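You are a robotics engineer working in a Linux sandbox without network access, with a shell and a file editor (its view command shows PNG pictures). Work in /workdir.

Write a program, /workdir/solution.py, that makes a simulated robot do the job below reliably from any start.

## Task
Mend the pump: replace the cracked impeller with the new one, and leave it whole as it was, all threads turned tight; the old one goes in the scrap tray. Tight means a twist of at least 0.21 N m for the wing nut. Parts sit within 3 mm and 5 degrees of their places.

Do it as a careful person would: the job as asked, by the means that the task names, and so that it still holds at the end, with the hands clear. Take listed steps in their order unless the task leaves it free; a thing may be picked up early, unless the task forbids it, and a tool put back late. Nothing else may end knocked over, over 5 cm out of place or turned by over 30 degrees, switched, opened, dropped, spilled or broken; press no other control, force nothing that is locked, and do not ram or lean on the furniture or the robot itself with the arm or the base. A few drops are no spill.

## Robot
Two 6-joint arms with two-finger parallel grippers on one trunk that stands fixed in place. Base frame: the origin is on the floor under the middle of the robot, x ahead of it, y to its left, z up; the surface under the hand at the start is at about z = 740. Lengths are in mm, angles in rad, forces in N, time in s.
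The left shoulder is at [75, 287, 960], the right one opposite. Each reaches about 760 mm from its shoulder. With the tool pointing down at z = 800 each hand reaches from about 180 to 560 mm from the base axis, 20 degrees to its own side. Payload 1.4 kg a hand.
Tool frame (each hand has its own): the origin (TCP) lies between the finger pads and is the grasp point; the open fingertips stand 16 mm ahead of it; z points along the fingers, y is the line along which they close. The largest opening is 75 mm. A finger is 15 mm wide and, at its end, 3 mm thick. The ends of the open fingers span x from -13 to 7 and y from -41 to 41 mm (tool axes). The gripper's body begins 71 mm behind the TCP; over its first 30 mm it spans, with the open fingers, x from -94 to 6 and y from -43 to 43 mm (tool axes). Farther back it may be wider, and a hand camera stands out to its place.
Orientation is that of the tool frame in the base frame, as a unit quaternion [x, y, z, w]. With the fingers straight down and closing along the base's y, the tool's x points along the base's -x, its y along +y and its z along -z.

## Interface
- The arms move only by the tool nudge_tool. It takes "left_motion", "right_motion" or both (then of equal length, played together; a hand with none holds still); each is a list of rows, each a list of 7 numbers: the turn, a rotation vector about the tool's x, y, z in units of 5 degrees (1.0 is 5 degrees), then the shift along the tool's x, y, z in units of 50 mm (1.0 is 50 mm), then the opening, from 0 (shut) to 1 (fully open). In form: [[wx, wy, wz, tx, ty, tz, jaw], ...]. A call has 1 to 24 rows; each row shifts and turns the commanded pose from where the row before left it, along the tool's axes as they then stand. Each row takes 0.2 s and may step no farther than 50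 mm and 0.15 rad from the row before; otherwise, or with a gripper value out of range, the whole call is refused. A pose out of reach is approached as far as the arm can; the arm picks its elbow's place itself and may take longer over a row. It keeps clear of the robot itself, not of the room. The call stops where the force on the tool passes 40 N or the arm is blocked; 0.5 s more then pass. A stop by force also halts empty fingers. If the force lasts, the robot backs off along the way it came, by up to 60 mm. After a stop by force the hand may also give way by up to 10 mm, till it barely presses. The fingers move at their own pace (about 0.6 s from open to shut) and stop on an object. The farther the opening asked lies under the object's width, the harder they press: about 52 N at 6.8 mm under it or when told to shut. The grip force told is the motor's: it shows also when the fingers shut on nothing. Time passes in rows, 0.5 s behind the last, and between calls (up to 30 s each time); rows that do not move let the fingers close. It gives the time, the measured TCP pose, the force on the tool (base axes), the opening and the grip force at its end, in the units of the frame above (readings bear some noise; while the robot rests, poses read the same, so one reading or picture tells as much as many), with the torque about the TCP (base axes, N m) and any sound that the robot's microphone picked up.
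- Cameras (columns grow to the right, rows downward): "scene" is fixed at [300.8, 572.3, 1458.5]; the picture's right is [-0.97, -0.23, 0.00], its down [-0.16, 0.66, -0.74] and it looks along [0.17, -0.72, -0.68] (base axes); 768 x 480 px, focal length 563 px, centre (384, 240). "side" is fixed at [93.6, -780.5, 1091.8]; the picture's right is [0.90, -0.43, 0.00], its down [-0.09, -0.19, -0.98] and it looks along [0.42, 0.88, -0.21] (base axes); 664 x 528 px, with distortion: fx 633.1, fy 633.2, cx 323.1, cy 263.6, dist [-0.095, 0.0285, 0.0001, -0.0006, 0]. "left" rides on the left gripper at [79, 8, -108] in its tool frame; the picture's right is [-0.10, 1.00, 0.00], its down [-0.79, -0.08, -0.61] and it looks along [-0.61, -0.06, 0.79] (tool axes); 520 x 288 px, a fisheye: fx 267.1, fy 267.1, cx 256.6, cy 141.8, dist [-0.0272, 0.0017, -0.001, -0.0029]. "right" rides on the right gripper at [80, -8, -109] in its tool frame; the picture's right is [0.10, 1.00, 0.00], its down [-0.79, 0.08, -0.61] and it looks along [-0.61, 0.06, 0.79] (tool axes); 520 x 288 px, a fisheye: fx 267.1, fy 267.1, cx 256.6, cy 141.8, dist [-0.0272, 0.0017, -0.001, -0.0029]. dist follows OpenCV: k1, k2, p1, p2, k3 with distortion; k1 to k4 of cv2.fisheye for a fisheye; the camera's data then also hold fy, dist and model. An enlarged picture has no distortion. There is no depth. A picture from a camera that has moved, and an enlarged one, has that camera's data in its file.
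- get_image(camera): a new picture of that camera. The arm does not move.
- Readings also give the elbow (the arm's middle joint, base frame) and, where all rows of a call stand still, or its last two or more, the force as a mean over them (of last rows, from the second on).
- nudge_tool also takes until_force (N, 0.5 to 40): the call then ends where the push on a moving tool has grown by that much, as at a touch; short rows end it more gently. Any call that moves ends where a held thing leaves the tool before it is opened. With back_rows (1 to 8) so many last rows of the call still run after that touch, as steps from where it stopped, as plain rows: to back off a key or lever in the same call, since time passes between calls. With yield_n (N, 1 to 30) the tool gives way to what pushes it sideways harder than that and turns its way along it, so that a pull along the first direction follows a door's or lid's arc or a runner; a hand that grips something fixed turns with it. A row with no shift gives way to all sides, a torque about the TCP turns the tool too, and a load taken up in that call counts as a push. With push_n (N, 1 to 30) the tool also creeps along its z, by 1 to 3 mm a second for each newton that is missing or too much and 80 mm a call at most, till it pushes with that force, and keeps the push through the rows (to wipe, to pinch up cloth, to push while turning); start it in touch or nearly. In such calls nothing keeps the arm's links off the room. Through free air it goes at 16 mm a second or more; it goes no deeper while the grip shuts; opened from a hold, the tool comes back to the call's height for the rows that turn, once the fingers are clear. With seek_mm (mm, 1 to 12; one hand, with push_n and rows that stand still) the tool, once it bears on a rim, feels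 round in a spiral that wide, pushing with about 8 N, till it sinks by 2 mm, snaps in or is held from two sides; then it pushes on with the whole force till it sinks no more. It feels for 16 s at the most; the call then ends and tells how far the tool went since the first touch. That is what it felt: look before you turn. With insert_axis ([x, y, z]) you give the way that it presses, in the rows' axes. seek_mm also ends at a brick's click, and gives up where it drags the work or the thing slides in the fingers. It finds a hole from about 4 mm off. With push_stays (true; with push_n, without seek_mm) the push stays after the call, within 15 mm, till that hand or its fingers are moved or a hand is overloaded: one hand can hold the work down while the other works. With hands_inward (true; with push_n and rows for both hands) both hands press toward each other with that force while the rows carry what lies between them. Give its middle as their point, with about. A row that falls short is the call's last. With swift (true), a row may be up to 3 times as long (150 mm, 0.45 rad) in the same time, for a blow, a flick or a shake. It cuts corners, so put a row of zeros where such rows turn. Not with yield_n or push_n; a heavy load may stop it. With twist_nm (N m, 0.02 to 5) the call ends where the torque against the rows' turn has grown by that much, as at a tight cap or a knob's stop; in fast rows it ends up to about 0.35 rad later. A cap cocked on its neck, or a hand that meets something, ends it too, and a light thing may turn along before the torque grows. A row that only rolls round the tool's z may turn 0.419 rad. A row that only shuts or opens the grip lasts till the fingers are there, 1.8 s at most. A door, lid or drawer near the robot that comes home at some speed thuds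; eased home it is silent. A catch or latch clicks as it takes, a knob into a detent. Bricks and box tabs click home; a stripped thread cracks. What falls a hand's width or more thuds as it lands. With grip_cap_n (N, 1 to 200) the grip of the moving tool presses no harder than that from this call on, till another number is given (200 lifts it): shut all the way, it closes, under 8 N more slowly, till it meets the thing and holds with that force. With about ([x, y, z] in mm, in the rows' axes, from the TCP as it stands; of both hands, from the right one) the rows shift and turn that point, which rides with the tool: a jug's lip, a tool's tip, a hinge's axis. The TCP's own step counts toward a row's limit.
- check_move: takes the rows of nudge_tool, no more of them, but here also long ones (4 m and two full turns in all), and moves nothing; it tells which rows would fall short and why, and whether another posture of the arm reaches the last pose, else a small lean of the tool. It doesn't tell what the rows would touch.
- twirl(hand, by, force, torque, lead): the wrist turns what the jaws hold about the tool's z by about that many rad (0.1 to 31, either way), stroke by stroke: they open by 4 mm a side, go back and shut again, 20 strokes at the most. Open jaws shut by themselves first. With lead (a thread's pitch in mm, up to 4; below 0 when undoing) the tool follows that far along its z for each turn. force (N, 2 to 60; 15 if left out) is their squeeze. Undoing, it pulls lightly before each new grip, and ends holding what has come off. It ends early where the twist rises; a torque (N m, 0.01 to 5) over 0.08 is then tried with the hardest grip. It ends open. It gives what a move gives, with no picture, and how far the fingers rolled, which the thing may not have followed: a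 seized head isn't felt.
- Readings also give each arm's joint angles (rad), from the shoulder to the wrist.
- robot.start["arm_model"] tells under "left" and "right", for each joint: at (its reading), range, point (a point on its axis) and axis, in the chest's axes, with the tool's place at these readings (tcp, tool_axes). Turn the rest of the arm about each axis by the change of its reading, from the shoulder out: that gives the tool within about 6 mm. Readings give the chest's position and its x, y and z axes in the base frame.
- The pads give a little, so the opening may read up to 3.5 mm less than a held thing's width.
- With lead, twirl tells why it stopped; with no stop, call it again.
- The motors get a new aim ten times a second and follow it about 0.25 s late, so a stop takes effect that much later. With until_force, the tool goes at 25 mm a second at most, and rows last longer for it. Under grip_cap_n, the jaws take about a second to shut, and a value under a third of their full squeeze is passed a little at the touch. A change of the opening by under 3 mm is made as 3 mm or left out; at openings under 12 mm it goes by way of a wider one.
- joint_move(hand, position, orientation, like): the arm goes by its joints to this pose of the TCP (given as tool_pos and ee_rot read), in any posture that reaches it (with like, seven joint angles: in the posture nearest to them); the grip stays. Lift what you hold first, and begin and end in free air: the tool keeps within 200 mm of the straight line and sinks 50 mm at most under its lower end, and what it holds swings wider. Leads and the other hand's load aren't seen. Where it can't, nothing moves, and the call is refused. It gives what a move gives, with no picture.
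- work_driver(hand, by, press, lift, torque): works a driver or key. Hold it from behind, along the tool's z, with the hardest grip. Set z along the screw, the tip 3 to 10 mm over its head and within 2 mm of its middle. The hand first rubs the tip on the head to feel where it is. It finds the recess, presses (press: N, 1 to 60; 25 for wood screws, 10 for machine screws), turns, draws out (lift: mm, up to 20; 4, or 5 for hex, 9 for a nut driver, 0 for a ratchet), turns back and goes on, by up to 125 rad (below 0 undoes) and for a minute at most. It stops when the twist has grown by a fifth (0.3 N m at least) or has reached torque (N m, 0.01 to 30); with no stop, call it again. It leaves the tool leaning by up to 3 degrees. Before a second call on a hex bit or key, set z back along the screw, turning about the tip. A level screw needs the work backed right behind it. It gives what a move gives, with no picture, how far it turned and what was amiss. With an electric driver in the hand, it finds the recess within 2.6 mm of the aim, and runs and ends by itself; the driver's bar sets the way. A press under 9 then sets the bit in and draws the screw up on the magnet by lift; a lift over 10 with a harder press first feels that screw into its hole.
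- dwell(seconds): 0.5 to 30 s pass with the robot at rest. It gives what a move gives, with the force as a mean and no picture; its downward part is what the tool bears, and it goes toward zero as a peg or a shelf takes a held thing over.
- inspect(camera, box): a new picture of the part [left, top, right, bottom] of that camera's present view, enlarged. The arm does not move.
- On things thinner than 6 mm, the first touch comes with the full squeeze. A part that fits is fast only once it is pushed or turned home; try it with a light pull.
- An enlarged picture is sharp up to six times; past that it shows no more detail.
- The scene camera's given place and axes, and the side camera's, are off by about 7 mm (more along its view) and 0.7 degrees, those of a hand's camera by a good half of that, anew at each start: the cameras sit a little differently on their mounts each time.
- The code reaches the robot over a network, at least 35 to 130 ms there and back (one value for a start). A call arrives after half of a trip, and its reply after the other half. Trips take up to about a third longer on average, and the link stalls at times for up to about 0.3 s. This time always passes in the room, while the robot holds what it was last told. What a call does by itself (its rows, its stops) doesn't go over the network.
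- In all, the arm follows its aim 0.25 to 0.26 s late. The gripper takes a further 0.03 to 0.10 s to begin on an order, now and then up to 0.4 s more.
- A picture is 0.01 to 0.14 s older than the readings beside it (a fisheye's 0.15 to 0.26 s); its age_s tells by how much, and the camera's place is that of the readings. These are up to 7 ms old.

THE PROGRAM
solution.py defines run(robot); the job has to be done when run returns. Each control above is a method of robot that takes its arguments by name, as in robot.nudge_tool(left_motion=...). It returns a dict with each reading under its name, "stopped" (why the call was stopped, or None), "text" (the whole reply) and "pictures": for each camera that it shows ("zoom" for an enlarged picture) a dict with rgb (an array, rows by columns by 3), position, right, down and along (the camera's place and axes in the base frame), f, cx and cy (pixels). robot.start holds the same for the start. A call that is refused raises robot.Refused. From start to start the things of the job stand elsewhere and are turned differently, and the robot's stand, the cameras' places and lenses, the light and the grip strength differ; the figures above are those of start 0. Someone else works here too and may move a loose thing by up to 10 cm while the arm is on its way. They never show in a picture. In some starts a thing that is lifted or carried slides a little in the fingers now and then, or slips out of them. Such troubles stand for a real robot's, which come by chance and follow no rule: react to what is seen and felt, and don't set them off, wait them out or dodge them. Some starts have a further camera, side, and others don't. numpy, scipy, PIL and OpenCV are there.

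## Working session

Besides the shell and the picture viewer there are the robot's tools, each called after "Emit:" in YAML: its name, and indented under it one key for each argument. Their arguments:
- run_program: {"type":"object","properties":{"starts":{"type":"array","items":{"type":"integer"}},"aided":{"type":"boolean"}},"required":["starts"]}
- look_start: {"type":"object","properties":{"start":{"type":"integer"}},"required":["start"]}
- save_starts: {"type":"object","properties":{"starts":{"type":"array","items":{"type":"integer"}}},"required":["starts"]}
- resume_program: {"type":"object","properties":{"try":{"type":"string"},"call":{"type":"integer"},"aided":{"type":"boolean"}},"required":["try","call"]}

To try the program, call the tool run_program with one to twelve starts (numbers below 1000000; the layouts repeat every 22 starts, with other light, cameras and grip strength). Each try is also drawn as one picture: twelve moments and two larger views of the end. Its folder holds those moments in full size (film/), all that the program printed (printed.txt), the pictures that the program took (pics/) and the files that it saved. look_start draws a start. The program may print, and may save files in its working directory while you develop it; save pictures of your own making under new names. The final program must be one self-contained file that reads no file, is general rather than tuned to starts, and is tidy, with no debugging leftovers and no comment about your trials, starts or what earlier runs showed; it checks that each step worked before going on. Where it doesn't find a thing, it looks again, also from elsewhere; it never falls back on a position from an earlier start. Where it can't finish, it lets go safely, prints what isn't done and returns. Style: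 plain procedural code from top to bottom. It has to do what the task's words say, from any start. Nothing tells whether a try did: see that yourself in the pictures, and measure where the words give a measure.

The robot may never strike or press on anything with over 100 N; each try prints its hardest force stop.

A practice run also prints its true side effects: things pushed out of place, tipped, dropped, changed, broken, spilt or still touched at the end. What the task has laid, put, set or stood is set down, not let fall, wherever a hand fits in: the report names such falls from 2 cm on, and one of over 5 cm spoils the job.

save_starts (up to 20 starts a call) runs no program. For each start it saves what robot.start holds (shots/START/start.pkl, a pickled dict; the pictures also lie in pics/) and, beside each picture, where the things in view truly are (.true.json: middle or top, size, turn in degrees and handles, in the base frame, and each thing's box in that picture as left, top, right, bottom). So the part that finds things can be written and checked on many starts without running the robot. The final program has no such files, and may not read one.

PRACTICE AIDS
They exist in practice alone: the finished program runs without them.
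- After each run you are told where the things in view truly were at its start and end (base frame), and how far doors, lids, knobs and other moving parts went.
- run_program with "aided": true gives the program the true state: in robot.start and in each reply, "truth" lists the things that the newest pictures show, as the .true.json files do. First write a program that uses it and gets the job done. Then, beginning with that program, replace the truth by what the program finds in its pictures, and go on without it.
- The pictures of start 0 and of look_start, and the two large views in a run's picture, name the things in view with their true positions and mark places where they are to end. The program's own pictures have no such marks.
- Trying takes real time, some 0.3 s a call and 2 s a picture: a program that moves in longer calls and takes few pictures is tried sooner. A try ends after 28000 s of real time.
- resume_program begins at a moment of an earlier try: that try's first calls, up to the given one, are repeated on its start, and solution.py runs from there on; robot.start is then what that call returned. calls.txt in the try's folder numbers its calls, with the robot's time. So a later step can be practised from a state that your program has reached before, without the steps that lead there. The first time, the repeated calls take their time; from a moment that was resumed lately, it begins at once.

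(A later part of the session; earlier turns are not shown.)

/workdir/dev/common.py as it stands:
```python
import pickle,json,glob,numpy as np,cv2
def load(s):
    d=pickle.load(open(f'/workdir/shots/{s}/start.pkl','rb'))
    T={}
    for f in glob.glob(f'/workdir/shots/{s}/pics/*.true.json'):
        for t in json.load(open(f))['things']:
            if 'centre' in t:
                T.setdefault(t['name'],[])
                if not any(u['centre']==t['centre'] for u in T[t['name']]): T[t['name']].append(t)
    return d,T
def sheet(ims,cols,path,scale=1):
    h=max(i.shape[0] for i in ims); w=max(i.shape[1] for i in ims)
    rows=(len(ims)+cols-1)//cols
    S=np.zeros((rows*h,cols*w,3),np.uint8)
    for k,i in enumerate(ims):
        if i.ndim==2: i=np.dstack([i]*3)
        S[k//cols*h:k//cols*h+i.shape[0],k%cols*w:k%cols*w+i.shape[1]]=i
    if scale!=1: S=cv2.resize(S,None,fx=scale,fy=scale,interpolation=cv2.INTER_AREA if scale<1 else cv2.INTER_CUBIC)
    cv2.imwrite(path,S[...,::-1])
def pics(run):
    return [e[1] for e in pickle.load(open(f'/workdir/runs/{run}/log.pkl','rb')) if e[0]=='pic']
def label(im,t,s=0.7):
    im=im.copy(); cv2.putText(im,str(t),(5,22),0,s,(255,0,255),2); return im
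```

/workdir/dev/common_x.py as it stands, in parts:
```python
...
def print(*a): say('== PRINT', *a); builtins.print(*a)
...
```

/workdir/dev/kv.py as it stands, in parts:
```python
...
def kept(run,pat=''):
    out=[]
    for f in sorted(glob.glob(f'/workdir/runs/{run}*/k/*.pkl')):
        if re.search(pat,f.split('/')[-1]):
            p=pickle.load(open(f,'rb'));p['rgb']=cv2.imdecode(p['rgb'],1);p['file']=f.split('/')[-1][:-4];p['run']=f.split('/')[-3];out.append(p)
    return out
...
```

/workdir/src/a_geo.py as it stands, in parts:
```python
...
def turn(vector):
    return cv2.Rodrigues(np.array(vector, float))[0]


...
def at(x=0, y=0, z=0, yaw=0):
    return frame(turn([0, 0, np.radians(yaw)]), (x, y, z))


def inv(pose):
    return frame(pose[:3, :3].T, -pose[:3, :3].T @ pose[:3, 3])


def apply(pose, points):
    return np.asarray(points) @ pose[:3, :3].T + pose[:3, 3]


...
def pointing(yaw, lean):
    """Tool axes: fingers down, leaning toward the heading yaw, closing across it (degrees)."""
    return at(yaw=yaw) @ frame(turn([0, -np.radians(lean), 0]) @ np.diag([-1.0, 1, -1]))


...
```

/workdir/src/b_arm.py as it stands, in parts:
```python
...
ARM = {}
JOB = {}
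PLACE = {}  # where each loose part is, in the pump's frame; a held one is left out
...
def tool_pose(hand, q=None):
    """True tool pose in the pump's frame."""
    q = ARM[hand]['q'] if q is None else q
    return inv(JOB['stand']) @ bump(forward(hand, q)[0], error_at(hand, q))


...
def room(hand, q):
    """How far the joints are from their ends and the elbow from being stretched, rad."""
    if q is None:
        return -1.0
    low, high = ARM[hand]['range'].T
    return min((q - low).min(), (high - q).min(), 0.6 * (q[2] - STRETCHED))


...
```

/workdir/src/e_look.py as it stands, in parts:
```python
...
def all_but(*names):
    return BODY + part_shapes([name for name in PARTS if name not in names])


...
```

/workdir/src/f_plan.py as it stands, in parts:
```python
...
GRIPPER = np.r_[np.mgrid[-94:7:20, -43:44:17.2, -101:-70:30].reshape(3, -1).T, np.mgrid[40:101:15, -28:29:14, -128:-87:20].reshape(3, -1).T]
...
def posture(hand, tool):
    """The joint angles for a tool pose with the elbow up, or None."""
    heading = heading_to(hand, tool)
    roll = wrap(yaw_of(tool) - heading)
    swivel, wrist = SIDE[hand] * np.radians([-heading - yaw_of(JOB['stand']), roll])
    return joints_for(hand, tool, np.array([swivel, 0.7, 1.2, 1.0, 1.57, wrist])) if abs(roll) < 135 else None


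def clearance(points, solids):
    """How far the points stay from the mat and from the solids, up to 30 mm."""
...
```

```bash
cd /workdir; cat src/i_job.py
```

```text
# ---------------------------------------------------------------- moving parts about


def stance(hand):
    """The held part's pose on the mat with the tool heading along x: upright, or as nearly so as the hand can lean."""
    grip = inv(ARM[hand]['grasp'])
    pose = at(yaw=-yaw_of(grip))
    along = (pose @ grip)[:3, 2]
    lean = np.arctan2(along[0], -along[2])
    pose = frame(turn([0, lean - np.clip(lean, -0.63, 0.7), 0])) @ pose
    return at(z=MAT - apply(pose, edge_points(PARTS[ARM[hand]['holds']]['solids'], 1))[:, 2].min()) @ pose


def parking(hand, helper=None):
    """A pose on the bare mat for the held part, within easy reach of the hand and of the helper, if any."""
    name, grip, stood = ARM[hand]['holds'], inv(ARM[hand]['grasp']), stance(hand)
    radius, obstacles = PARTS[name]['radius'], all_but(name)
    places, margins = GRID[::5, ::5], ndimage.distance_transform_edt(JOB['bare'])[::5, ::5] * CELL - radius
    for other, pose in PLACE.items():
        margins = np.minimum(margins, np.linalg.norm(places - pose[:2, 3], axis=2) - PARTS[other]['radius'] - radius - 20)
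    costs = np.linalg.norm(places - held_pose(hand)[:2, 3], axis=2) + 0.5 * np.linalg.norm(places - shoulder(hand), axis=2) - 6 * np.minimum(margins, 15)
    places = places[margins > -4][np.argsort(costs[margins > -4])]
    for helpers, swing, wanted, place in product(([helper], []) if helper else ([],), (0, 60, -60, 120, -120), (0.15, 0.06, 0.0), places):
        pose = at(*place, 0, heading_to(hand, at(*place)) + swing) @ stood
        tools = [(hand, pose @ grip)] + [(one, at(*place, MAT) @ grip_on(name, heading_to(one, pose), 20)) for one in helpers]
        if all(ease(one, tool, name, obstacles) > wanted for one, tool in tools):
            return pose
    raise Trouble('there is no free place for the %s' % name)


def park(hand, helper=None):
    """Set the held part down on the mat. One that is held aslant tips on to its foot as the fingers open."""
    name, pose = ARM[hand]['holds'], parking(hand, helper)
    travel(hand, at(z=30) @ pose @ inv(ARM[hand]['grasp']))
    examine(hand)
    JOB['bare'] &= np.linalg.norm(GRID - pose[:2, 3], axis=2) > 10
    set_down(hand, at(*pose[:2, 3], 0, yaw_of(pose @ inv(ARM[hand]['grasp']))) @ stance(hand))
    if not standing(name):
        PLACE[name] = at(*PLACE[name][:2, 3], MAT, yaw_of(PLACE[name]))
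    if not spot(hand, name):
        raise Trouble('the %s does not stand where it was put' % name)


def pick_up(name, hand, grip):
    """Take a part, off its shaft or studs if it is on them. Gives the hand."""
    reach_for(hand, name, grip)
    engaged = on_pump(name) and tilt_of(PLACE[name]) < 12
    pinch(hand, name)
    hold(hand, name)
    if engaged and not pull_off(hand):
        raise Trouble('the %s does not come off' % name)
    return hand


def put_aside(name, helper=None):
    """Take a part as it lies and stand it on the mat."""
    way = best_way(name, [PLACE[name]]) or rescue_way(name)
    if way is None:
        raise Trouble('the %s is out of reach' % name)
    park(pick_up(name, *way), helper)


def fetch(name, targets):
    """Pick up a part so that it can be brought to one of the targets; where no hand can do both, by way of the mat."""
    for _ in range(3):
        way = best_way(name, targets)
        if way:
            return pick_up(name, *way)
        put_aside(name, nearest_hand(targets[0][:3, 3]))
    raise Trouble('the %s cannot be brought where it belongs' % name)


# ---------------------------------------------------------------- the wing nuts

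PITCH = 1.0
TWIST = 0.35  # N m as the motors read it: well over what is asked, whatever their friction adds
ON_STUD = (0.7, 0.7, 1.5, 0.01, 0.01, 0.08)


def at_nut(hand, name, angle):
    """The tool's pose on a nut at its present height, turned by angle from the arm's own heading."""
    seat = PARTS[name]['seat']
    return raised(seat, PLACE[name][2, 3]) @ grip_on(name, heading_to(hand, seat) + angle, 13)


def angle_at(hand, name, pose):
    return wrap(yaw_of(pose) - heading_to(hand, PARTS[name]['seat']))


def come_to_nut(name):
    """Bring the open fingers round a nut on its stud. Gives the hand."""
    hand = nearest_hand(PARTS[name]['seat'][:3, 3])
    make_way(hand)
    travel(hand, at(z=45) @ at_nut(hand, name, 0), opening_for(name))
    if not find_on_pump(hand, name):
        raise Trouble('the %s is not on its stud' % name)
    for height in (22, 8, 0):
        move(hand, at(z=height) @ at_nut(hand, name, 0), stride=8)
    return hand


def turn_to(hand, name, angle, press=0.0):
    """Turn the tool round a nut's stud, briskly if it has far to go."""
    start = angle_at(hand, name, tool_pose(hand))
    count = int(max(np.ceil(abs(angle - start) / 23), 2))
    follow(hand, [at_nut(hand, name, step) for step in np.linspace(start, angle, count + 1)[1:]], press=press, swift=count > 2)


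def regrip(hand, name, way, behind=0):
    """Take a nut by its wing tips for a stroke (way 1 undoes it, -1 does it up); a grip from behind bears more twist."""
    jaws(hand, opening_for(name), 1)
    for again in range(3):
        angle = wrap(angle_at(hand, name, PLACE[name]) + way * 10, 180) - way * (10 + behind)
        if again and abs(angle - angle_at(hand, name, tool_pose(hand))) < 3:
            break
        turn_to(hand, name, angle)
        if not spot(hand, name, ON_STUD) and not find_on_pump(hand, name):
            raise Trouble('the %s is not on its stud' % name)
    for _ in range(3):
        if np.linalg.norm(offset(at_nut(hand, name, angle), tool_pose(hand))[:3]) > 2.5:
            move(hand, at_nut(hand, name, angle), stride=4)
    pinch(hand, name)
    return angle


def stroke(hand, name, angle, end, press=0.0):
    """Turn the pinched nut from angle to end."""
    PLACE[name] = bump(PLACE[name], np.r_[0, 0, PITCH * (end - angle) / 360, 0, 0, np.radians(end - angle)])
    turn_to(hand, name, end, press)
    return end


def unscrew(name):
    """Undo a nut and lift it off. Gives the hand that holds it."""
    hand = come_to_nut(name)
    free_at = PARTS[name]['seat'][2, 3] + PARTS[name]['rests_at']
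    for count in range(24):
        angle = regrip(hand, name, 1, 0 if count else 6)
        if not count:
            angle = stroke(hand, name, angle, min(angle + 25, 90))
        elif PLACE[name][2, 3] > free_at - 0.4 or count > 14:
            angle = stroke(hand, name, angle, 0)
            hold(hand, name)
            before = held_pose(hand)
            if pull_off(hand):
                return hand
            PLACE[release(hand)] = before
        stroke(hand, name, angle, 90)
    raise Trouble('the %s does not come off' % name)


def tighten(hand, name, angle):
    """Turn the pinched nut on in small steps, feeling the twist. Tells whether it is tight before the stroke ends."""
    arm = ARM[hand]
    gap, twists = arm['gap'], [0.0, 0.0]
    while angle > -92 and np.mean(twists[-2:]) < TWIST and abs(arm['gap'] - gap) < 1.3 and twists[-1] > max(twists) - 0.15:
        angle = stroke(hand, name, angle, max(angle - (12 if max(twists[-2:]) < 0.12 else 3), -92))
        twists.append(arm['torque'][2] + np.cross(tool_pose(hand)[:3, 3] - PLACE[name][:3, 3], arm['force'])[2] / 1000)
    play(hand, [aim_for(hand, arm['q'])] * 2)
    return np.mean(twists[-2:]) >= TWIST


def do_up(name):
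    """Run a nut down its stud and turn it tight."""
    hand, seat, tight = come_to_nut(name), PARTS[name]['seat'][2, 3], False
    for _ in range(28):
        near = PLACE[name][2, 3] < seat + 1.1
        angle = regrip(hand, name, -1, 7 if near else 0)
        if near or PLACE[name][2, 3] < seat + 1.1:
            tight = tighten(hand, name, angle)
        else:
            stroke(hand, name, angle, -90, 3 if PLACE[name][2, 3] > seat + PARTS[name]['rests_at'] - 0.8 else 0)
        if tight:
            break
    jaws(hand, opening_for(name), 1)
    turn_to(hand, name, 0)
    move(hand, at(z=25) @ tool_pose(hand), stride=12)
    if not (tight and find_on_pump(hand, name) and seated(name, 2)):
        raise Trouble('the %s is not tight on the cover' % name)


# ---------------------------------------------------------------- the job


def take_off(name):
    """Take a nut or the cover off the pump and stand it on the mat."""
    if name in NUTS and on_pump(name):
        park(unscrew(name))
    elif not standing(name):
        put_aside(name)


def in_tray(name):
    x, y, z = apply(inv(PLACE['tray']) @ PLACE[name], [0, 0, PARTS[name]['height'] / 2])
    return abs(x) < 32 and abs(y) < 42 and z < 38


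def scrap(name):
    """Stand a part in the tray."""
    if not in_tray(name):
        hand = fetch(name, [PLACE['tray'] @ at(z=4, yaw=yaw) for yaw in range(0, 360, 30)])
        target = best_target(hand, [PLACE['tray'] @ at(z=4, yaw=yaw) for yaw in range(0, 360, 30)])
        turned = inv(PLACE['tray']) @ target
        travel(hand, at(z=60) @ target @ inv(ARM[hand]['grasp']))
        if not spot(hand, 'tray'):
            raise Trouble('the tray is not where it was')
        examine(hand)
        set_down(hand, PLACE['tray'] @ turned)
        if not (spot(hand, name) and spot(hand, 'tray') and in_tray(name)):
            raise Trouble('the %s is not in the tray' % name)


def is_on(name):
    """Whether a part is as far down on its shaft or studs as it goes without being turned."""
    return on_pump(name) and PLACE[name][2, 3] < PARTS[name]['seat'][2, 3] + PARTS[name]['rests_at'] + 1.8 and tilt_of(PLACE[name]) < 6


def put_on(name):
    """Put a part on its shaft or studs."""
    if not is_on(name):
        seat = PARTS[name]['seat']
        seats = [seat @ at(yaw=yaw) for yaw in range(0, 360, 20)] if name in NUTS else alike(name, seat)
        hand = fetch(name, seats)
        seat = best_target(hand, seats)
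        enter(hand, seat)
        let_go(hand)
        PLACE[name] = at(z=PARTS[name]['rests_at']) @ seat
        if not (spot(hand, name, (1, 1, 3, 0.02, 0.02, 0.05)) and is_on(name)):
            raise Trouble('the %s has not gone home' % name)


def screw_on(name):
    put_on(name)
    do_up(name)


def free_hands():
    """Set down or leave in place whatever is held, and take the open hands up."""
    for hand in HANDS:
        arm = ARM[hand]
        if arm['holds'] and not over_seat(arm['holds'], held_pose(hand), -4):
            try:
                park(hand)
            except Trouble as trouble:
                print(trouble)
        if arm['holds']:
            let_go(hand)
        elif tool_pose(hand)[2, 3] < 900:
            play(hand, [aim_for(hand, arm['q'])] * 2)
            jaws(hand, max(arm['gap'], 45), 1)
            move(hand, at(z=40) @ tool_pose(hand), stride=12)


def attempt(step, name):
    """Do a step; after a mishap, free the hands, see how things stand and try again."""
    for count in range(6):
        try:
            if count:
                free_hands()
                if count > 1:
                    survey()
                for sought in ['tray'] * (step is scrap) + [name]:
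                    find(sought)
            return step(name)
        except Trouble as trouble:
            print('Mishap: %s.' % trouble)
    raise Trouble('too many mishaps with the %s' % name)


STEPS = [(take_off, 'left nut', 'take off the left nut'), (take_off, 'right nut', 'take off the right nut'),
         (take_off, 'cover', 'lift off the cover'), (scrap, 'old impeller', 'put the old impeller in the tray'),
         (put_on, 'new impeller', 'fit the new impeller'), (put_on, 'cover', 'put the cover back'),
         (screw_on, 'left nut', 'tighten the left nut'), (screw_on, 'right nut', 'tighten the right nut')]


def run(robot):
    set_up(robot)
    PLACE.clear()
    PLACE.update({name: PARTS[name]['seat'] for name in (*NUTS, 'cover', 'old impeller')})
    done = 0
    try:
        for hand in HANDS:
            calibrate(hand)
        survey()
        for step, name, _ in STEPS:
            attempt(step, name)
            done += 1
    except (Trouble, robot.Refused) as trouble:
        print('Stopped: %s. Not done: %s.' % (trouble, ', '.join(words for _, _, words in STEPS[done:])))
    try:
        free_hands()
        for hand in HANDS:
            rest(hand)
    except (Trouble, robot.Refused) as trouble:
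        print('The hands could not be taken back: %s.' % trouble)
```

```bash
cd /workdir; ls runs/033_start18 runs/033_start18/film; cat dev/drop.py dev/o1.py dev/common_x.py dev/harness.py dev/x_short.py; cat dev/lg.sh dev/lr.sh; cat dev/sub.py
```

```text
runs/033_start18:
calls.txt
film
film.png
k
log.txt
pics
printed.txt
solution.py

runs/033_start18/film:
00_452s.png
01_506s.png
02_574s.png
03_610s.png
04_679s.png
05_758s.png
06_841s.png
07_943s.png
08_1052s.png
09_1109s.png
10_1231s.png
11_1321s.png
def drop(hand, name, dist, heading):
    arm = ARM[hand]; seat = best_target(hand, [at(yaw=y) @ PARTS[name]['seat'] if name not in NUTS else PARTS[name]['seat'] @ at(yaw=y) for y in range(0, 360, 60 if name != 'cover' else 180)])
    u = np.r_[np.cos(np.radians(heading)), np.sin(np.radians(heading)), 0]
    top = raised(seat, 868); inward = dist < 0; d = abs(dist)
    a, b = (d + 75, d - 50) if inward else (d - 75, d + 50)
    travel(hand, at(*(u * a)) @ top @ inv(arm['grasp']))
    poses = [arm['aim']] + [aim_for(hand, q) for q in trace(hand, [at(*(u * s)) @ top @ inv(arm['grasp']) for s in np.linspace(a, b, 6)[1:]])]
    steps = [offset(inv(p) @ q, np.eye(4)).round(8) for p, q in zip(poses, poses[1:])]
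    rows = [[*(np.degrees(s[3:]) / 5).tolist(), *(s[:3] / 50).tolist(), 0 if i < 3 else .7] for i, s in enumerate(steps)]
    note(JOB['robot'].nudge_tool(**{hand + '_motion': rows})); arm.update(aim=poses[-1], jaw=.7); release(hand)
    move(hand, at(z=40) @ tool_pose(hand))
def topple(name, rng):
    hand = nearest_hand(PLACE[name][:3, 3]); make_way(hand); part = PARTS[name]; P = PLACE[name]
    heading = yaw_of(P) + rng.choice([0, 180]) if name in NUTS else rng.uniform(0, 360)
    heading = rng.uniform(70, 290); u = at(yaw=heading)[:3, 0]; h = wrap(heading - heading_to(hand, P), 180) + heading_to(hand, P)
    tool = lambda s: at(*(P[:3, 3] + u * s + [0, 0, part['height'] - 5 + 16])) @ pointing(h, 0)
    travel(hand, tool(-30), 0 if name in NUTS else 4); move(hand, tool(-30), stride=4)
    follow(hand, [tool(s) for s in np.linspace(-30, part['height'] + 5, 4)]); move(hand, at(z=40) @ tool_pose(hand))
def lay(name, rng):
    P = PLACE[name]; obstacles = all_but(name)
    ways = [(ease(h, P @ grip_on(name, hd, 38), name, obstacles), h, hd) for h in HANDS for hd in PARTS[name]['headings']]
    _, hand, hd = max(ways); pick_up(name, hand, grip_on(name, hd, 38)); pose = parking(hand); place = pose[:2, 3]
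    for _ in range(200):
        tool = at(*(place + rng.normal(size=2) * 10), 800) @ pointing(heading_to(hand, pose) + rng.uniform(-130, 130), -34)
        tool = at(z=MAT + 6 - apply(tool @ ARM[hand]['grasp'], edge_points(PARTS[name]['solids'], 1))[:, 2].min()) @ tool
        if ease(hand, tool, name, obstacles) > 0: break
    else: raise Trouble('no lay')
    travel(hand, at(z=25) @ tool); move(hand, tool, stride=8); let_go(hand)
def recover(name):
    for count in range(3):
        try:
            if count: free_hands()
            find(name)
            if not standing(name) or not best_way(name, [PLACE[name]]): put_aside(name)
            say('== recovered', name, desc(PLACE[name]), true_of(name, PLACE[name])); return True
        except Trouble as e:
            say('== trouble', e)
            if 'nowhere' in str(e) or 'out of reach' in str(e): return False
AROUND = AROUND[:4]
def run(robot):
    robot = restore(robot, '026_start18/cp_341.pkl'); rng = np.random.default_rng(len(os.listdir('/workdir/runs')))
    try:
        for how, name in ORDER:
            if name not in PLACE or not standing(name): continue
            say('== trial', how, name)
            try:
                if how == 'topple': topple(name, rng)
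                elif how == 'lay': lay(name, rng)
                else:
                    hand = fetch(name, alike(name, PARTS[name]['seat']))
                    heading = np.sign(PARTS[name]['seat'][1, 3]) * rng.uniform(110, 150) if name in NUTS else rng.uniform(90, 140) * rng.choice([-1, 1])
                    drop(hand, name, rng.uniform(10, 100 if name == 'cover' else 50 if 'imp' in name else 45) * rng.choice([-1, 1]), heading)
            except Trouble as e: say('== trouble', e); free_hands()
            recover(name)
    except Exception:
        import traceback; say(traceback.format_exc())
    flush_snaps()
ORDER = [('topple','new impeller'),('lay','left nut'),('drop','cover'),('lay','right nut'),('lay','new impeller'),('drop','cover'),('drop','new impeller')]
def tr(*n): say([(t[0], t[1], t[2].get('yaw'), t[2].get('tilt'), t[2].get('foot_top_z')) for t in truths(*n)])
def spied(name, after, before=None):
    inner = globals()[name]
    def outer(*a, **k):
        if before: before(*a, **k)
        try: r = inner(*a, **k)
        except Trouble as e:
            if not getattr(e, 'told', 0): e.told = 1; say('!!', name, e); [state(h) for h in HANDS if h in [x for x in a if isinstance(x, str)]]
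            raise
        after(r, *a, **k); return r
    globals()[name] = outer
def true_of(name, pose):
    if not DEV.get('last'): return ''
    key = {'ld': 'cracked', 'ew': 'new', 'ov': 'cover', 'ef': 'nut', 'ig': 'nut', 'ra': 'tray'}[name[1:3]]
    for t in DEV['last']:
        if t['name'] == 'pump body' and 'centre' in t: DEV['pump'] = np.array(t['centre']) * [1, 1, 0]
    o = DEV.get('pump', np.zeros(3))
    c = [(np.array(t[1]) - o, t[2].get('yaw'), t[2].get('tilt'), t[2].get('foot_top_z')) for t in truths(key) if t[1]]
    return ('true', min(c, key=lambda x: np.hypot(*(x[0] - pose[:3, 3])[:2]))) if c else ''
def _fit(r, pictures, solids, pose, *a, **k): DEV['fit'] = r
spied('fit', _fit)
spied('snap', lambda r, h, w=None: DEV.setdefault('snaps', []).append((DEV['n'], r)))
def flush_snaps():
    n = DEV['n']
    for DEV['n'], p in DEV.pop('snaps', []): keep(p, 'z' if p.get('model') != 'fisheye' else 'w')
    DEV['n'] = n
spied('bearings', lambda r, ps, doubt, *a: (say('bearings', r, doubt, DEV['fit'][1], deg(offset(DEV['fit'][0], at(z=SEAT)))), flush_snaps()))
def _match(r, p, s, pose, *a): DEV.setdefault('m', []).append((round(float(r[1]), 2), desc(r[0]), deg(offset(r[0], pose)).round(1)))
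def _best(*a, end=''): m = DEV.pop('m', None) or [(0,)]; say(*a, len(m), *max(m, key=lambda x: x[0]), end)
spied('match', _match); spied('spot', lambda r, h, n, *a: _best('spot', n, r, end=true_of(n, PLACE[n])))
spied('examine', lambda r, h: _best('examine', r, ARM[h]['squash'], ARM[h]['gap'], end=true_of(ARM[h]['holds'], held_pose(h))))
spied('recognise', lambda r, p, part, poses, *a: (say('recognise r', part['radius'], poses[0][:2, 3].round(), r[1], desc(r[0])), flush_snaps()))
spied('plausible', lambda r, p, n, pose: say('plausible', n, r, np.median(warmth(p, project(p, apply(inv(p['pose']) @ pose, [b['middle'] for b in PARTS[n]['solids'] if b['filled']]))))))
def _anyhow(r, p, part, point, *a):
    r = sorted(r, key=lambda f: -f[0]); say('anyhow', point.round(), *[(round(float(m), 1), desc(q)) for m, q in r[:1]]); flush_snaps()
spied('recognise_anyhow', _anyhow)
spied('comb', lambda r, p, n, last: say('== comb', n, n in PLACE and desc(PLACE[n]), n in PLACE and true_of(n, PLACE[n])))
spied('rescue_way', lambda r, n: say('== rescue', n, r and r[0], r and desc(r[1]), r and desc(PLACE[n] @ r[1])))
spied('carry_to', lambda r, h, pose, *a: say('carry err', offset(held_pose(h), pose)[:3].round(1), 'trim', ARM[h]['trim'][:3].round(1)))
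spied('bear_to', lambda r, h, poses, press=0: say('bear', press, desc(held_pose(h)), 'F', ARM[h]['force'].round(), ARM[h]['gap']))
spied('miss_of', lambda r, *a: say('miss', r))
spied('pinch', lambda r, h, n: state(h, 'pinch ' + n) if 'nut' not in n or not on_pump(n) else 0)
spied('stroke', lambda r, h, n, y, e, *a: say('stroke', round(y), round(e), 'read', desc(tool_pose(h)), 'Tz', ARM[h]['torque'][2], 'F', ARM[h]['force'].round(), ARM[h]['gap'], ARM[h]['grip']))
spied('let_go', lambda r, h: state(h, 'let go'))
spied('travel', lambda r, h, goal, *a, **k: say('travel', h, desc(tool_pose(h)), 'err', offset(tool_pose(h), goal)[:3].round(1), ARM[h]['gap']))
spied('best_way', lambda r, n, *a: say('way', n, r and r[0], r and desc(r[1])))
spied('parking', lambda r, h, *a: say('parking', a, desc(r)))
spied('anchor', lambda r, p: say('anchor', desc(JOB['stand'])))
spied('enter', lambda r, h, *a: say('== entered', desc(held_pose(h))))
spied('calibrate', lambda r, h: say('mount', h, deg(offset(ARM[h]['mount'], ARM[h]['told_mount']))))
spied('survey', lambda r: (say('== survey', [(n, desc(PLACE[n]), true_of(n, PLACE[n])) for n in ('tray', 'new impeller') if n in PLACE]), cv2.imwrite(f"bare{DEV['n']}.png", JOB['bare'] * np.uint8(255)), checkpoint(f"s{DEV['n']}")))
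for _n in ('move', 'play', 'reach_for', 'regrip', 'come_to_nut', 'do_up', 'unscrew', 'park', 'fetch', 'set_down', 'find', 'find_pump', 'look'): spied(_n, lambda *a, **k: 0)
def _done(r, step, name): say('== done', step.__name__, name, 't', DEV['reply'].get('time')); checkpoint(f"{DEV['n']}")
spied('attempt', _done)
spied('free_hands', lambda r: 0, lambda: say('== free hands'))
def print(*a): say('== PRINT', *a); builtins.print(*a)
real_run = run
def run(robot):
    try: real_run(Spy(robot))
    except Exception:
        import traceback; say(traceback.format_exc()); raise
    finally: flush_snaps()
    say('== end', DEV['reply'].get('time'))

# ======== dev harness
import pickle, os, sys, time, builtins
np.set_printoptions(precision=2, suppress=True, linewidth=220)
DEV = dict(n=0, log=[], out=None, truth={}, t0=time.time())
def say(*a):
    if DEV['out'] is None: DEV['out'] = open('log.txt', 'w')
    builtins.print(f"#{DEV['n']}|{time.time()-DEV['t0']:.0f}s", *[round(float(x), 2) if isinstance(x, (float, np.floating)) else x for x in a], file=DEV['out'], flush=True)
def deg(x): return np.r_[x[:3], np.degrees(x[3:])]
def desc(T):
    return f"{T[:3,3].round(1)} yaw {yaw_of(T):.1f} tilt {min(tilt_of(T),180-tilt_of(T)):.1f}"
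def take_truth(r):
    for t in r.get('truth') or []:
        if 'centre' in t or 'name' in t:
            key = t['name']
            DEV['truth'].setdefault(key, [])
    if r.get('truth'):
        DEV['last'] = r['truth']
class Spy:
    def __init__(self, robot):
        self.robot = robot; self.start = robot.start; self.Refused = robot.Refused; take_truth(robot.start)
    def __getattr__(self, name):
        def call(**k):
            r = getattr(self.robot, name)(**k); DEV['n'] += 1; DEV['reply'] = r; take_truth(r)
            if name not in ('get_image', 'inspect', 'check_move'):
                hs = [h for h in HANDS if h + '_motion' in k] or [k.get('hand', 'right')]; h = hs[0]
                extra = [l for l in r['text'].split('\n') if l and not l.startswith(('time:', 'left_', 'right_', 'chest', 'left joints', 'right joints'))]
                if DEV.get('verbose') or extra:
                    say('  ', name, h, len(k.get(h + '_motion', [])), {a: b for a, b in k.items() if 'motion' not in a} or '', 't', r['time'], r[h + '_tool_pos'], 'F', r[h + '_contact_force'], 'T', r[h + '_wrist_torque'], 'gap', r[h + '_finger_gap'], r[h + '_grip_force'], [e[:150] for e in extra] or '')
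            return r
        return call
def keep(picture, tag=''):
    os.makedirs('k', exist_ok=True)
    p = {a: b for a, b in picture.items() if a != 'maps' and not isinstance(a, tuple)}
    p['rgb'] = cv2.imencode('.png', p['rgb'])[1]
    p.update(tag=tag, truth=DEV.get('last'), mount=ARM[p['of']]['mount'] if p.get('of') in ARM else None, place=dict(PLACE), stand=JOB['stand'], holds=ARM[p['of']]['holds'] if p.get('of') in ARM else None, grasp=ARM[p['of']].get('grasp') if p.get('of') in ARM else None)
    pickle.dump(p, open(f"k/{DEV['n']:04d}_{tag}.pkl", 'wb')); return picture
def checkpoint(name):
    st = dict(ARM=ARM, JOB={a: b for a, b in JOB.items() if a != 'robot'}, PLACE=PLACE, n=DEV['n'], start={a: b for a, b in JOB['robot'].start.items()})
    pickle.dump(st, open(f'cp_{name}.pkl', 'wb')); say('checkpoint', name)
def restore(robot, path):
    st = pickle.load(open('/workdir/runs/' + path, 'rb'))
    ARM.update(st['ARM']); JOB.update(st['JOB']); PLACE.update(st['PLACE']); DEV['n'] = st['n']
    for h in HANDS: ARM[h].setdefault('load', 0.0); ARM[h].setdefault('trim', np.zeros(6))
    spy = Spy(robot); spy.start = st['start']; JOB['robot'] = spy; return spy
def truths(*names):
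    return [(t['name'], t.get('centre'), {a: b for a, b in t.items() if a not in ('name', 'centre', 'box', 'box_px')}) for t in DEV.get('last', []) if any(n in t['name'] for n in names)]
def state(hand, tag=''):
    a = ARM[hand]; say(tag, desc(tool_pose(hand)), 'F', a['force'], 'T', a['torque'], 'gap', a['gap'], a['grip'])
class Abort(Exception): pass
_fh = free_hands
def free_hands():
    DEV['mishaps'] = DEV.get('mishaps', 0) + 1
    if DEV['mishaps'] == 4: raise Abort()
    _fh()
_find = find
def find(name):
    try: _find(name)
    except Trouble as e:
        if 'nowhere' in str(e): say('== PRINT', e); raise Abort()
        raise
_run = run
def run(robot):
    try: _run(robot)
    except Abort: say('== aborted')
#!/bin/bash
# lg.sh run [from-regex]
sed -n "/${2:-.}/,\$p" /workdir/runs/$1/log.txt | grep -v 'bearings True 2.5 0.[5-9]' | sed 's/  */ /g; s/|[0-9]*s//; s/\[ /[/g; s/\. / /g; s/\.\]/]/g' | cut -c1-${W:-170}
#!/bin/bash
W=${W:-190} /workdir/dev/lg.sh $1 "$2" | grep -E '==|!!|spot|pinch|examine|Traceback|Error|stopped|nudge' | sed -E "s/array//g; s/\[[^]]*\] \('true', \(\(/T(/; s/, \[[0-9., ]*\]\)\)//; s/ F \[.*gap/ gap/"
def sub(path, a, b):
    path='/workdir/'+path
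    s=open(path).read(); assert s.count(a)==1,(path,a,s.count(a)); open(path,'w').write(s.replace(a,b))
def subdef(path, name, text):
    import re
    path='/workdir/'+path
    s=open(path).read(); m=re.search(r'^def '+name+r'\(.*?(?=^\S|\Z)',s,re.S|re.M); assert m,(path,name)
    tail=s[m.end():]; open(path,'w').write(s[:m.start()]+text.strip('\n')+('\n\n\n' if tail else '\n')+tail if text else s[:m.start()]+tail)
```

```bash
cd /workdir; grep -n -E "^#?5(1[0-9]|2[0-5])\b" runs/033_start18/calls.txt | cut -c1-260; grep -n -B6 -A12 "#519" runs/033_start18/log.txt | cut -c1-260 | head -60; tail -30 runs/033_start18/printed.txt
```

```text
510:510 905.0 s nudge_tool
511:511 906.2 s nudge_tool
512:512 907.5 s nudge_tool
513:513 909.0 s nudge_tool
514:514 924.5 s nudge_tool
515:515 925.7 s nudge_tool
516:516 925.8 s get_image
517:517 925.9 s inspect
518:518 927.3 s nudge_tool
519:519 929.3 s nudge_tool
520:520 930.5 s nudge_tool
521:521 931.7 s nudge_tool
522:522 933.5 s nudge_tool
523:523 933.6 s get_image
524:524 933.7 s inspect
525:525 938.2 s nudge_tool
148-#513|601s pinch right nut [ -84.7 -122.9  770.3] yaw 102.4 tilt 34.0 F [-1.76 -1.22  6.2 ] T [-0.07  0.15 -0.01] gap 30.5 49.7
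149-#513|612s parking (None,) [-135.  -195.   754.5] yaw 89.0 tilt 19.5
150-#515|632s travel right [-132.9 -192.2  799.9] yaw 76.8 tilt 36.4 err [ 1.2 -1.3 -8.5] 30.5
151-#517|634s bearings False 2.5 0.0 [0. 0. 0. 0. 0. 0.]
152-#517|634s examine True 0.0 30.5 1 0.78 [-133.1 -196.3  774.4] yaw 89.6 tilt 17.0 [ 0.7  0.7 -1.7 -2.5 -0.6  0.2] ('true', (array([-130., -196.,  782.]), 0.0, 19, [768.0, 796.0]))
153-#518|635s carry err [ 1.1  1.1 -4.7] trim [ 0.3  1.5 -1.6]
154:#519|638s    nudge_tool right 7  t 929.3 [325.6, -187.1, 781.4] F [-0.4, -0.3, 1.6] T [-0.13, 0.13, 0.03] gap 30.5 50.4 ['the right forearm leant on something, up to 9 N']
155:#519|638s bear 0 [-134.8 -195.4  756.2] yaw 89.8 tilt 17.1 F [-0. -0.  2.] 30.5
156-#520|639s    nudge_tool right 3  t 930.5 [325.5, -187.5, 781.9] F [-2.2, -1.8, 1.5] T [0.01, -0.01, -0.01] gap 30.5 50.5 ['the right forearm leant on something, up to 9 N']
157-#522|642s let go [-135.3 -192.7  818.6] yaw 76.8 tilt 36.6 F [-0.84 -0.76  0.1 ] T [-0.   -0.02  0.  ] gap 45.6 0.0
158-#524|643s bearings False 2.5 0.0 [0. 0. 0. 0. 0. 0.]
159-#524|644s spot right nut True 1 0.69 [-134.6 -196.1  752.9] yaw 91.9 tilt 0.2 [ 0.4 -0.2  0.9 -0.2  0.   2.2] ('true', (array([-131., -192.,  762.]), 2.0, 0, [752.0, 773.0]))
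160-#524|644s == recovered right nut [-134.6 -196.1  752.9] yaw 91.9 tilt 0.2 ('true', (array([-131., -192.,  762.]), 2.0, 0, [752.0, 773.0]))
161-#524|644s == trial lay new impeller
162-#526|647s travel right [-208.5 -357.1  989.6] yaw -2.7 tilt 0.3 err [ 0.3 -2.1 -0.4] 45.6
163-#528|650s travel left [-143.1  300.9  857.5] yaw -65.3 tilt 37.5 err [-0.7 -0.2  0. ] 31.9
164-#530|651s bearings True 2.5 0.6 [-0.71  1.85 -1.73  0.09  0.4  -0.01]
165-#530|651s spot new impeller True 1 0.73 [-138.5  295.9  753. ] yaw -35.3 tilt 0.8 [ 1.5 -0.2 -2.1  0.4  0.  -0.2] ('true', (array([-138.,  293.,  774.]), -125.0, 0, [752.0, 796.0]))
166-#533|654s bearings True 2.5 0.51 [-0.74 -2.23 -1.54  0.26  0.2  -0.25]
167-#533|654s spot new impeller True 1 0.72 [-138.6  295.1  753.7] yaw -35.4 tilt 0.9 [-0.1 -0.7  0.7  0.1 -0.1 -0.1] ('true', (array([-138.,  293.,  774.]), -125.0, 0, [752.0, 796.0]))
```

```bash
cd /workdir; cat > dev/h1.py <<'EOF'
import pickle, glob, sys
exec(''.join(open(f).read() for f in sorted(glob.glob('/workdir/src/[a-x]_*.py'))))
np.set_printoptions(precision=2, suppress=True, linewidth=200)
st = pickle.load(open('/workdir/runs/026_start18/cp_341.pkl','rb'))
ARM.update(st['ARM']); JOB.update(st['JOB']); PLACE.update(st['PLACE'])
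def chain(hand,q):
    arm = ARM[hand]
    rotation, shift = JOB['chest'][:3, :3], JOB['chest'][:3, 3]
    axes, points = [], []
    for axis, point, angle in zip(arm['axes'], arm['points'], q - arm['zero']):
        axes.append(rotation @ axis)
        points.append(rotation @ point + shift)
        rotation = rotation @ turn(axis * angle)
        shift = points[-1] - rotation @ point
    return np.array(points), np.array(axes)
if __name__ == '__main__':
    print(JOB['stand'])
    print(ARM['right']['range'])
    tool = at(-135,-193,779) @ pointing(77,36)
    q = posture('right', tool); print(q, room('right', q))
    P, A = chain('right', q); print(apply(inv(JOB['stand']),P)); print(A)
    for n,p in PLACE.items(): print(n,p[:3,3])
    print(apply(tool,GRIPPER)[:,2].min())
    for lean in (0,15,35):
        tool = at(-135,-193,779) @ pointing(20,lean)
        q = posture('right', tool); print(q, room('right', q))
        if q is not None: print(apply(inv(JOB['stand']),chain('right', q)[0]))
EOF
python3 dev/h1.py; ls runs/033_start18/k | sed -n '/05[01]/p' | head -30
```

```text
[[  1.    -0.05   0.   452.49]
 [  0.05   1.     0.    -5.87]
 [  0.     0.     1.     0.  ]
 [  0.     0.     0.     1.  ]]
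[[-2.58  3.02]
 [-1.54  2.06]
 [ 0.03  3.05]
 [-1.54  1.54]
 [ 0.03  3.11]
 [-2.06  2.06]]
[ 0.2   0.26  2.51  0.09  1.01 -1.09] 0.5474394287677113
[[-405.81 -275.99  919.2 ]
 [-386.03 -272.97  960.1 ]
 [-317.85 -262.54 1214.89]
 [-174.87 -240.9  1008.18]
 [-116.9  -232.09  948.28]
 [-148.75 -218.    908.44]]
[[ 0.    0.    1.  ]
 [-0.2   0.98  0.  ]
 [-0.2   0.98 -0.  ]
 [-0.2   0.98 -0.  ]
 [-0.94 -0.19 -0.28]
 [ 0.13  0.57 -0.81]]
new impeller [ 56.   271.3  751.66]
tray [  71.08 -230.78  751.8 ]
left nut [-76.95 118.45 752.34]
right nut [ -75.88 -123.57  751.36]
cover [ -91.38 -225.45  750.56]
old impeller [  69.89 -231.49  755.62]
791.414970275748
[0.39 0.5  2.07 0.57 1.58 0.02] 0.9630628183651851
[[-405.81 -275.99  919.2 ]
 [-387.01 -269.15  960.1 ]
 [-267.54 -225.71 1191.44]
 [ -95.07 -163.22 1018.26]
 [ -57.94 -149.75  944.33]
 [ -94.79 -163.55  908.95]]
[0.4  0.31 2.36 0.21 1.59 0.02] 0.6984797220567245
[[-405.81 -275.99  919.2 ]
 [-387.03 -269.07  960.1 ]
 [-311.01 -241.05 1211.32]
 [-155.94 -184.16 1020.64]
 [-102.27 -164.44  959.35]
 [-129.16 -175.14  915.05]]
[ 0.41  0.17  2.72 -0.35  1.61  0.02] 0.3348066066119375
[[-405.81 -275.99  919.2 ]
 [-387.1  -268.89  960.1 ]
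 [-346.05 -253.27 1220.38]
 [-233.95 -210.92  998.39]
 [-164.16 -184.49  960.23]
 [-175.01 -190.08  908.74]]
0502_w.pkl
0503_z.pkl
0505_w.pkl
0506_z.pkl
0516_w.pkl
0517_z.pkl
```

View /workdir/runs/033_start18/film/07_943s.png

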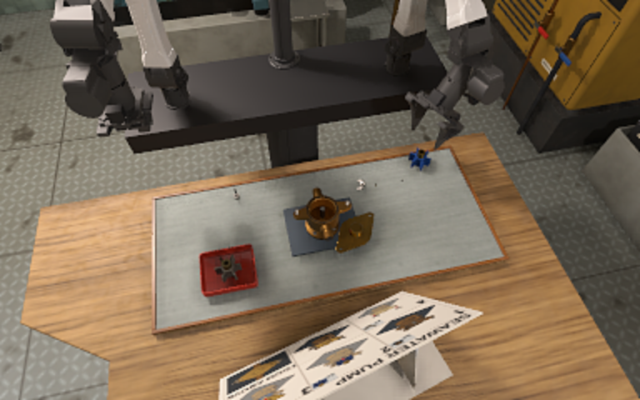

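```bash
cd /workdir; cat dev/kv.py | head -40; ls runs/033_start18/pics | sed -n '/_51[0-9]\|_52[0-9]\|^51\|^52/p' | head; ls runs/033_start18/pics | head -5; grep -l "leant" runs/*/log.txt; grep -h "leant" runs/*/log.txt | cut -c1-220 | head -20
```

```text
import glob,pickle,sys,re
for f in sorted(glob.glob('/workdir/src/[a-x]_*.py')): exec(open(f).read())
from common import sheet,label
np.set_printoptions(precision=2,suppress=True,linewidth=220)
def deg(x): return np.r_[x[:3],np.degrees(x[3:])]
def desc(T): return f"{T[:3,3].round(1)} yaw {yaw_of(T):.1f} tilt {min(tilt_of(T),180-tilt_of(T)):.1f}"
def kept(run,pat=''):
    out=[]
    for f in sorted(glob.glob(f'/workdir/runs/{run}*/k/*.pkl')):
        if re.search(pat,f.split('/')[-1]):
            p=pickle.load(open(f,'rb'));p['rgb']=cv2.imdecode(p['rgb'],1);p['file']=f.split('/')[-1][:-4];p['run']=f.split('/')[-3];out.append(p)
    return out
def draw(p,items,scale=1,im=None,col=(0,255,0),gap=3):
    if im is None: im=cv2.resize(p['rgb'],None,fx=scale,fy=scale,interpolation=cv2.INTER_CUBIC)
    for solids,T in items:
        _,px,_=model_edges(p,solids,T,p.get('hand',[]),gap/scale)
        for u,v in np.round((px+.5)*scale-.5).astype(int): im[v,u]=col
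    return im
def crop(p,P,r,size=400):
    Q=apply(inv(p['pose']),P);u,v=project(p,Q);s=size/2/(p['f']*r/np.linalg.norm(Q))
    q=dict(p);q['rgb']=cv2.warpAffine(p['rgb'],np.array([[s,0,size/2-.5-s*u],[0,s,size/2-.5-s*v]]),(size,size),flags=cv2.INTER_CUBIC)
    q['f']=p['f']*s;q['cx']=(p['cx']-.5-u)*s+size/2;q['cy']=(p['cy']-.5-v)*s+size/2
    if 'fy' in p:q['fy']=p['fy']*s
    return {a:b for a,b in q.items() if a!='maps' and not isinstance(a,tuple)}
510_zoom.json
510_zoom.png
525_left.json
525_left.png
526_zoom.json
526_zoom.png
386_zoom.json
386_zoom.png
396_left.json
396_left.png
397_zoom.json
runs/033_start18/log.txt
#519|638s    nudge_tool right 7  t 929.3 [325.6, -187.1, 781.4] F [-0.4, -0.3, 1.6] T [-0.13, 0.13, 0.03] gap 30.5 50.4 ['the right forearm leant on something, up to 9 N']
#520|639s    nudge_tool right 3  t 930.5 [325.5, -187.5, 781.9] F [-2.2, -1.8, 1.5] T [0.01, -0.01, -0.01] gap 30.5 50.5 ['the right forearm leant on something, up to 9 N']
```

```bash
cd /workdir/dev; cat > h2.py <<'EOF'
from kv import *
ps=kept('033_start18','05(02|16|23)_w')
sheet([label(cv2.resize(p['rgb'],None,fx=1.3,fy=1.3),p['file']) for p in ps],2,'/tmp/a.png',1)
for p in ps: print(p['file'],p['q'],{n:v[:3,3].round() for n,v in p['place'].items()}); print([(t['name'],t.get('centre'),t.get('size')) for t in p['truth']])
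EOF
python3 h2.py; cat ../start0/pics/000_side.json | head -50 | tr -d '\n ' | cut -c1-600
```

```text
0502_w [ 0.36  0.41  2.02  0.56  0.97 -1.44] {'tray': array([  71., -231.,  752.]), 'old impeller': array([  70., -231.,  756.]), 'new impeller': array([-140.,  296.,  755.]), 'left nut': array([-99., 125., 761.]), 'cover': array([ 37.,  73., 761.]), 'right nut': array([ -87., -101.,  760.])}
[('new impeller', [317.0, 293.0, 774.0], [57.0, 50.0, 44.0]), ('pump cover', [491.0, 72.0, 773.0], [136.0, 76.0, 23.0]), ('wing nut', [357.0, 122.0, 758.0], [32.0, 15.0, 21.0]), ('wing nut', [372.0, -110.0, 759.0], [32.0, 15.0, 21.0]), ('cracked impeller', [525.0, -229.0, 778.0], [57.0, 50.0, 44.0]), ('scrap tray', None, [112.0, 92.0]), ('pump body', [455.0, 0.0, 801.0], [170.0, 134.0, 98.0]), ('pump work board', [455.0, 0.0, 750.0], [800.0, 350.0, 20.0]), ('scrap tray', [525.0, -230.0, 764.0], [120.0, 100.0, 25.0]), ('pump leaflet', [791.0, -45.0, 873.0], [420.0, 193.0, 265.0])]
0516_w [ 0.69  0.87  1.61  1.18  1.95 -0.58] {'tray': array([  71., -231.,  752.]), 'old impeller': array([  70., -231.,  756.]), 'new impeller': array([-140.,  296.,  755.]), 'left nut': array([-99., 125., 761.]), 'cover': array([ 37.,  73., 761.])}
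[('new impeller', [317.0, 293.0, 774.0], [57.0, 50.0, 44.0]), ('pump cover', [492.0, 72.0, 773.0], [136.0, 76.0, 23.0]), ('wing nut', [357.0, 122.0, 758.0], [32.0, 15.0, 21.0]), ('wing nut', [325.0, -196.0, 782.0], [32.0, 15.0, 21.0]), ('cracked impeller', [525.0, -229.0, 778.0], [57.0, 50.0, 44.0]), ('scrap tray', None, [112.0, 92.0]), ('scrap tray', [525.0, -230.0, 764.0], [120.0, 100.0, 25.0]), ('pump body', [455.0, 0.0, 801.0], [170.0, 134.0, 98.0]), ('pump work board', [455.0, 0.0, 750.0], [800.0, 350.0, 20.0])]
0523_w [ 0.69  0.83  1.61  1.23  1.94 -0.59] {'tray': array([  71., -231.,  752.]), 'old impeller': array([  70., -231.,  756.]), 'new impeller': array([-140.,  296.,  755.]), 'left nut': array([-99., 125., 761.]), 'cover': array([ 37.,  73., 761.]), 'right nut': array([-135., -196.,  752.])}
[('new impeller', [317.0, 293.0, 774.0], [57.0, 50.0, 44.0]), ('pump cover', [492.0, 72.0, 773.0], [136.0, 76.0, 23.0]), ('wing nut', [357.0, 122.0, 758.0], [32.0, 15.0, 21.0]), ('wing nut', [324.0, -192.0, 762.0], [32.0, 15.0, 21.0]), ('cracked impeller', [525.0, -229.0, 778.0], [57.0, 50.0, 44.0]), ('scrap tray', None, [112.0, 92.0]), ('scrap tray', [525.0, -230.0, 764.0], [120.0, 100.0, 25.0]), ('pump body', [455.0, 0.0, 801.0], [170.0, 134.0, 98.0]), ('pump work board', [455.0, 0.0, 750.0], [800.0, 350.0, 20.0])]
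{"position":[93.6,-780.5,1091.8],"right":[0.9039,-0.4277,0.0],"down":[-0.0904,-0.1911,-0.9774],"along":[0.4181,0.8835,-0.2114],"f":633.1,"cx":323.1,"cy":263.6,"fy":633.2,"dist":[-0.095,0.0285,0.0001,-0.0006,0],"model":"radial","age_s":0.102}
```

View /tmp/a.png

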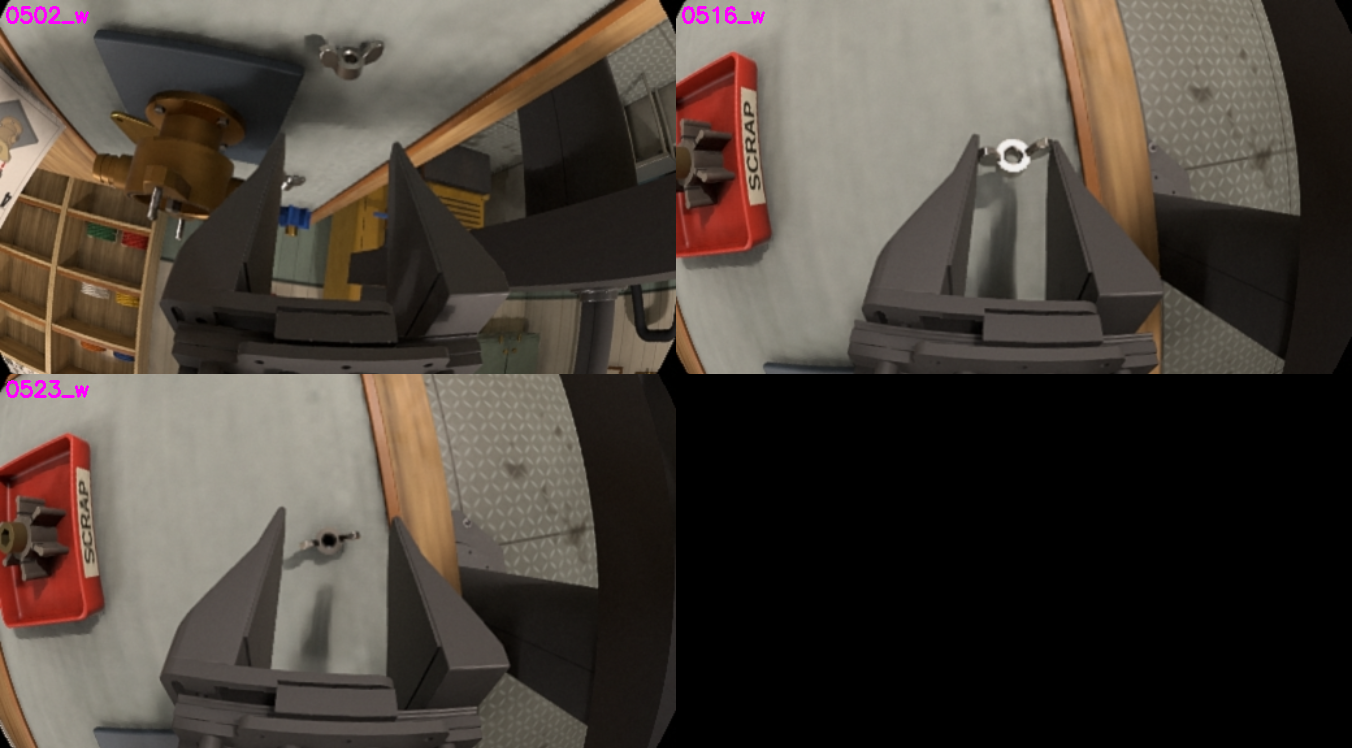

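View /workdir/start0/pics/000_side.png

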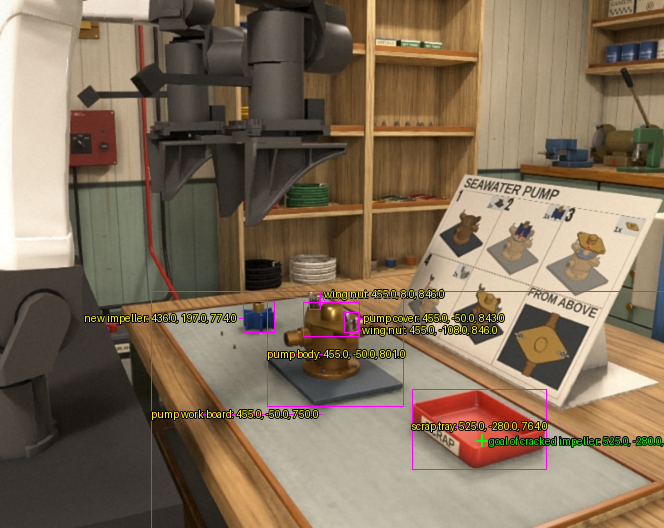

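```bash
cd /workdir/dev; cat > h3.py <<'EOF'
from h1 import *
q=np.array([0.69,0.85,1.61,1.2,1.95,-0.58])
P,A=chain('right',q); print(apply(inv(JOB['stand']),P)); print(A)
T=tool_pose('right',q); print(T); G=apply(T,GRIPPER); print(G[G[:,2].argsort()[:8]])
print(apply(inv(T)@inv(JOB['stand']),P))
print(clearance(G,all_but('right nut','cover')))
q=np.array([0.36,0.41,2.02,0.56,0.97,-1.44]);P,A=chain('right',q); print(apply(inv(JOB['stand']),P))
EOF
python3 h3.py; cat ../runs/033_start18/printed.txt | tail; ls ../runs/033_start18/pics | tr '\n' ' ' | cut -c1-300
```

```text
[[-405.81 -275.99  919.2 ]
 [-389.82 -263.96  960.1 ]
 [-231.33 -144.79 1134.32]
 [ -70.59  -24.15  981.84]
 [ -72.52  -25.61  898.06]
 [-105.03  -66.38  889.06]]
[[ 0.    0.    1.  ]
 [-0.64  0.77  0.  ]
 [-0.64  0.77  0.  ]
 [-0.64  0.77 -0.  ]
 [-0.67 -0.55  0.5 ]
 [-0.12 -0.58 -0.81]]
[[  -0.18   -0.97   -0.13 -132.36]
 [  -0.79    0.23   -0.58 -190.81]
 [   0.59   -0.     -0.81  809.68]
 [   0.      0.      0.      1.  ]]
[[-147.75  -66.37  811.3 ]
 [-130.99  -70.24  811.39]
 [-114.23  -74.11  811.47]
 [ -97.48  -77.99  811.56]
 [ -80.72  -81.86  811.64]
 [ -63.96  -85.73  811.73]
 [-151.44  -82.09  823.11]
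 [-134.68  -85.96  823.19]]
[[ 182.06  246.7    -4.09]
 [ 193.79  233.63  -46.1 ]
 [ 173.7   105.16 -275.82]
 [ -40.78  -23.53 -242.94]
 [ -88.72  -21.56 -174.21]
 [ -55.99    0.99 -139.27]]
30
[[-405.81 -275.99  919.2 ]
 [-386.79 -269.79  960.1 ]
 [-286.76 -237.2  1202.19]
 [ -91.33 -173.76 1055.81]
 [ -43.66 -158.27  988.63]
 [ -82.69 -149.94  953.88]]
386_zoom.json 386_zoom.png 396_left.json 396_left.png 397_zoom.json 397_zoom.png 398_zoom.json 398_zoom.png 400_zoom.json 400_zoom.png 401_zoom.json 401_zoom.png 402_zoom.json 402_zoom.png 403_zoom.json 403_zoom.png 407_left.json 407_left.png 408_zoom.json 408_zoom.png 410_left.json 410_left.png 411
```

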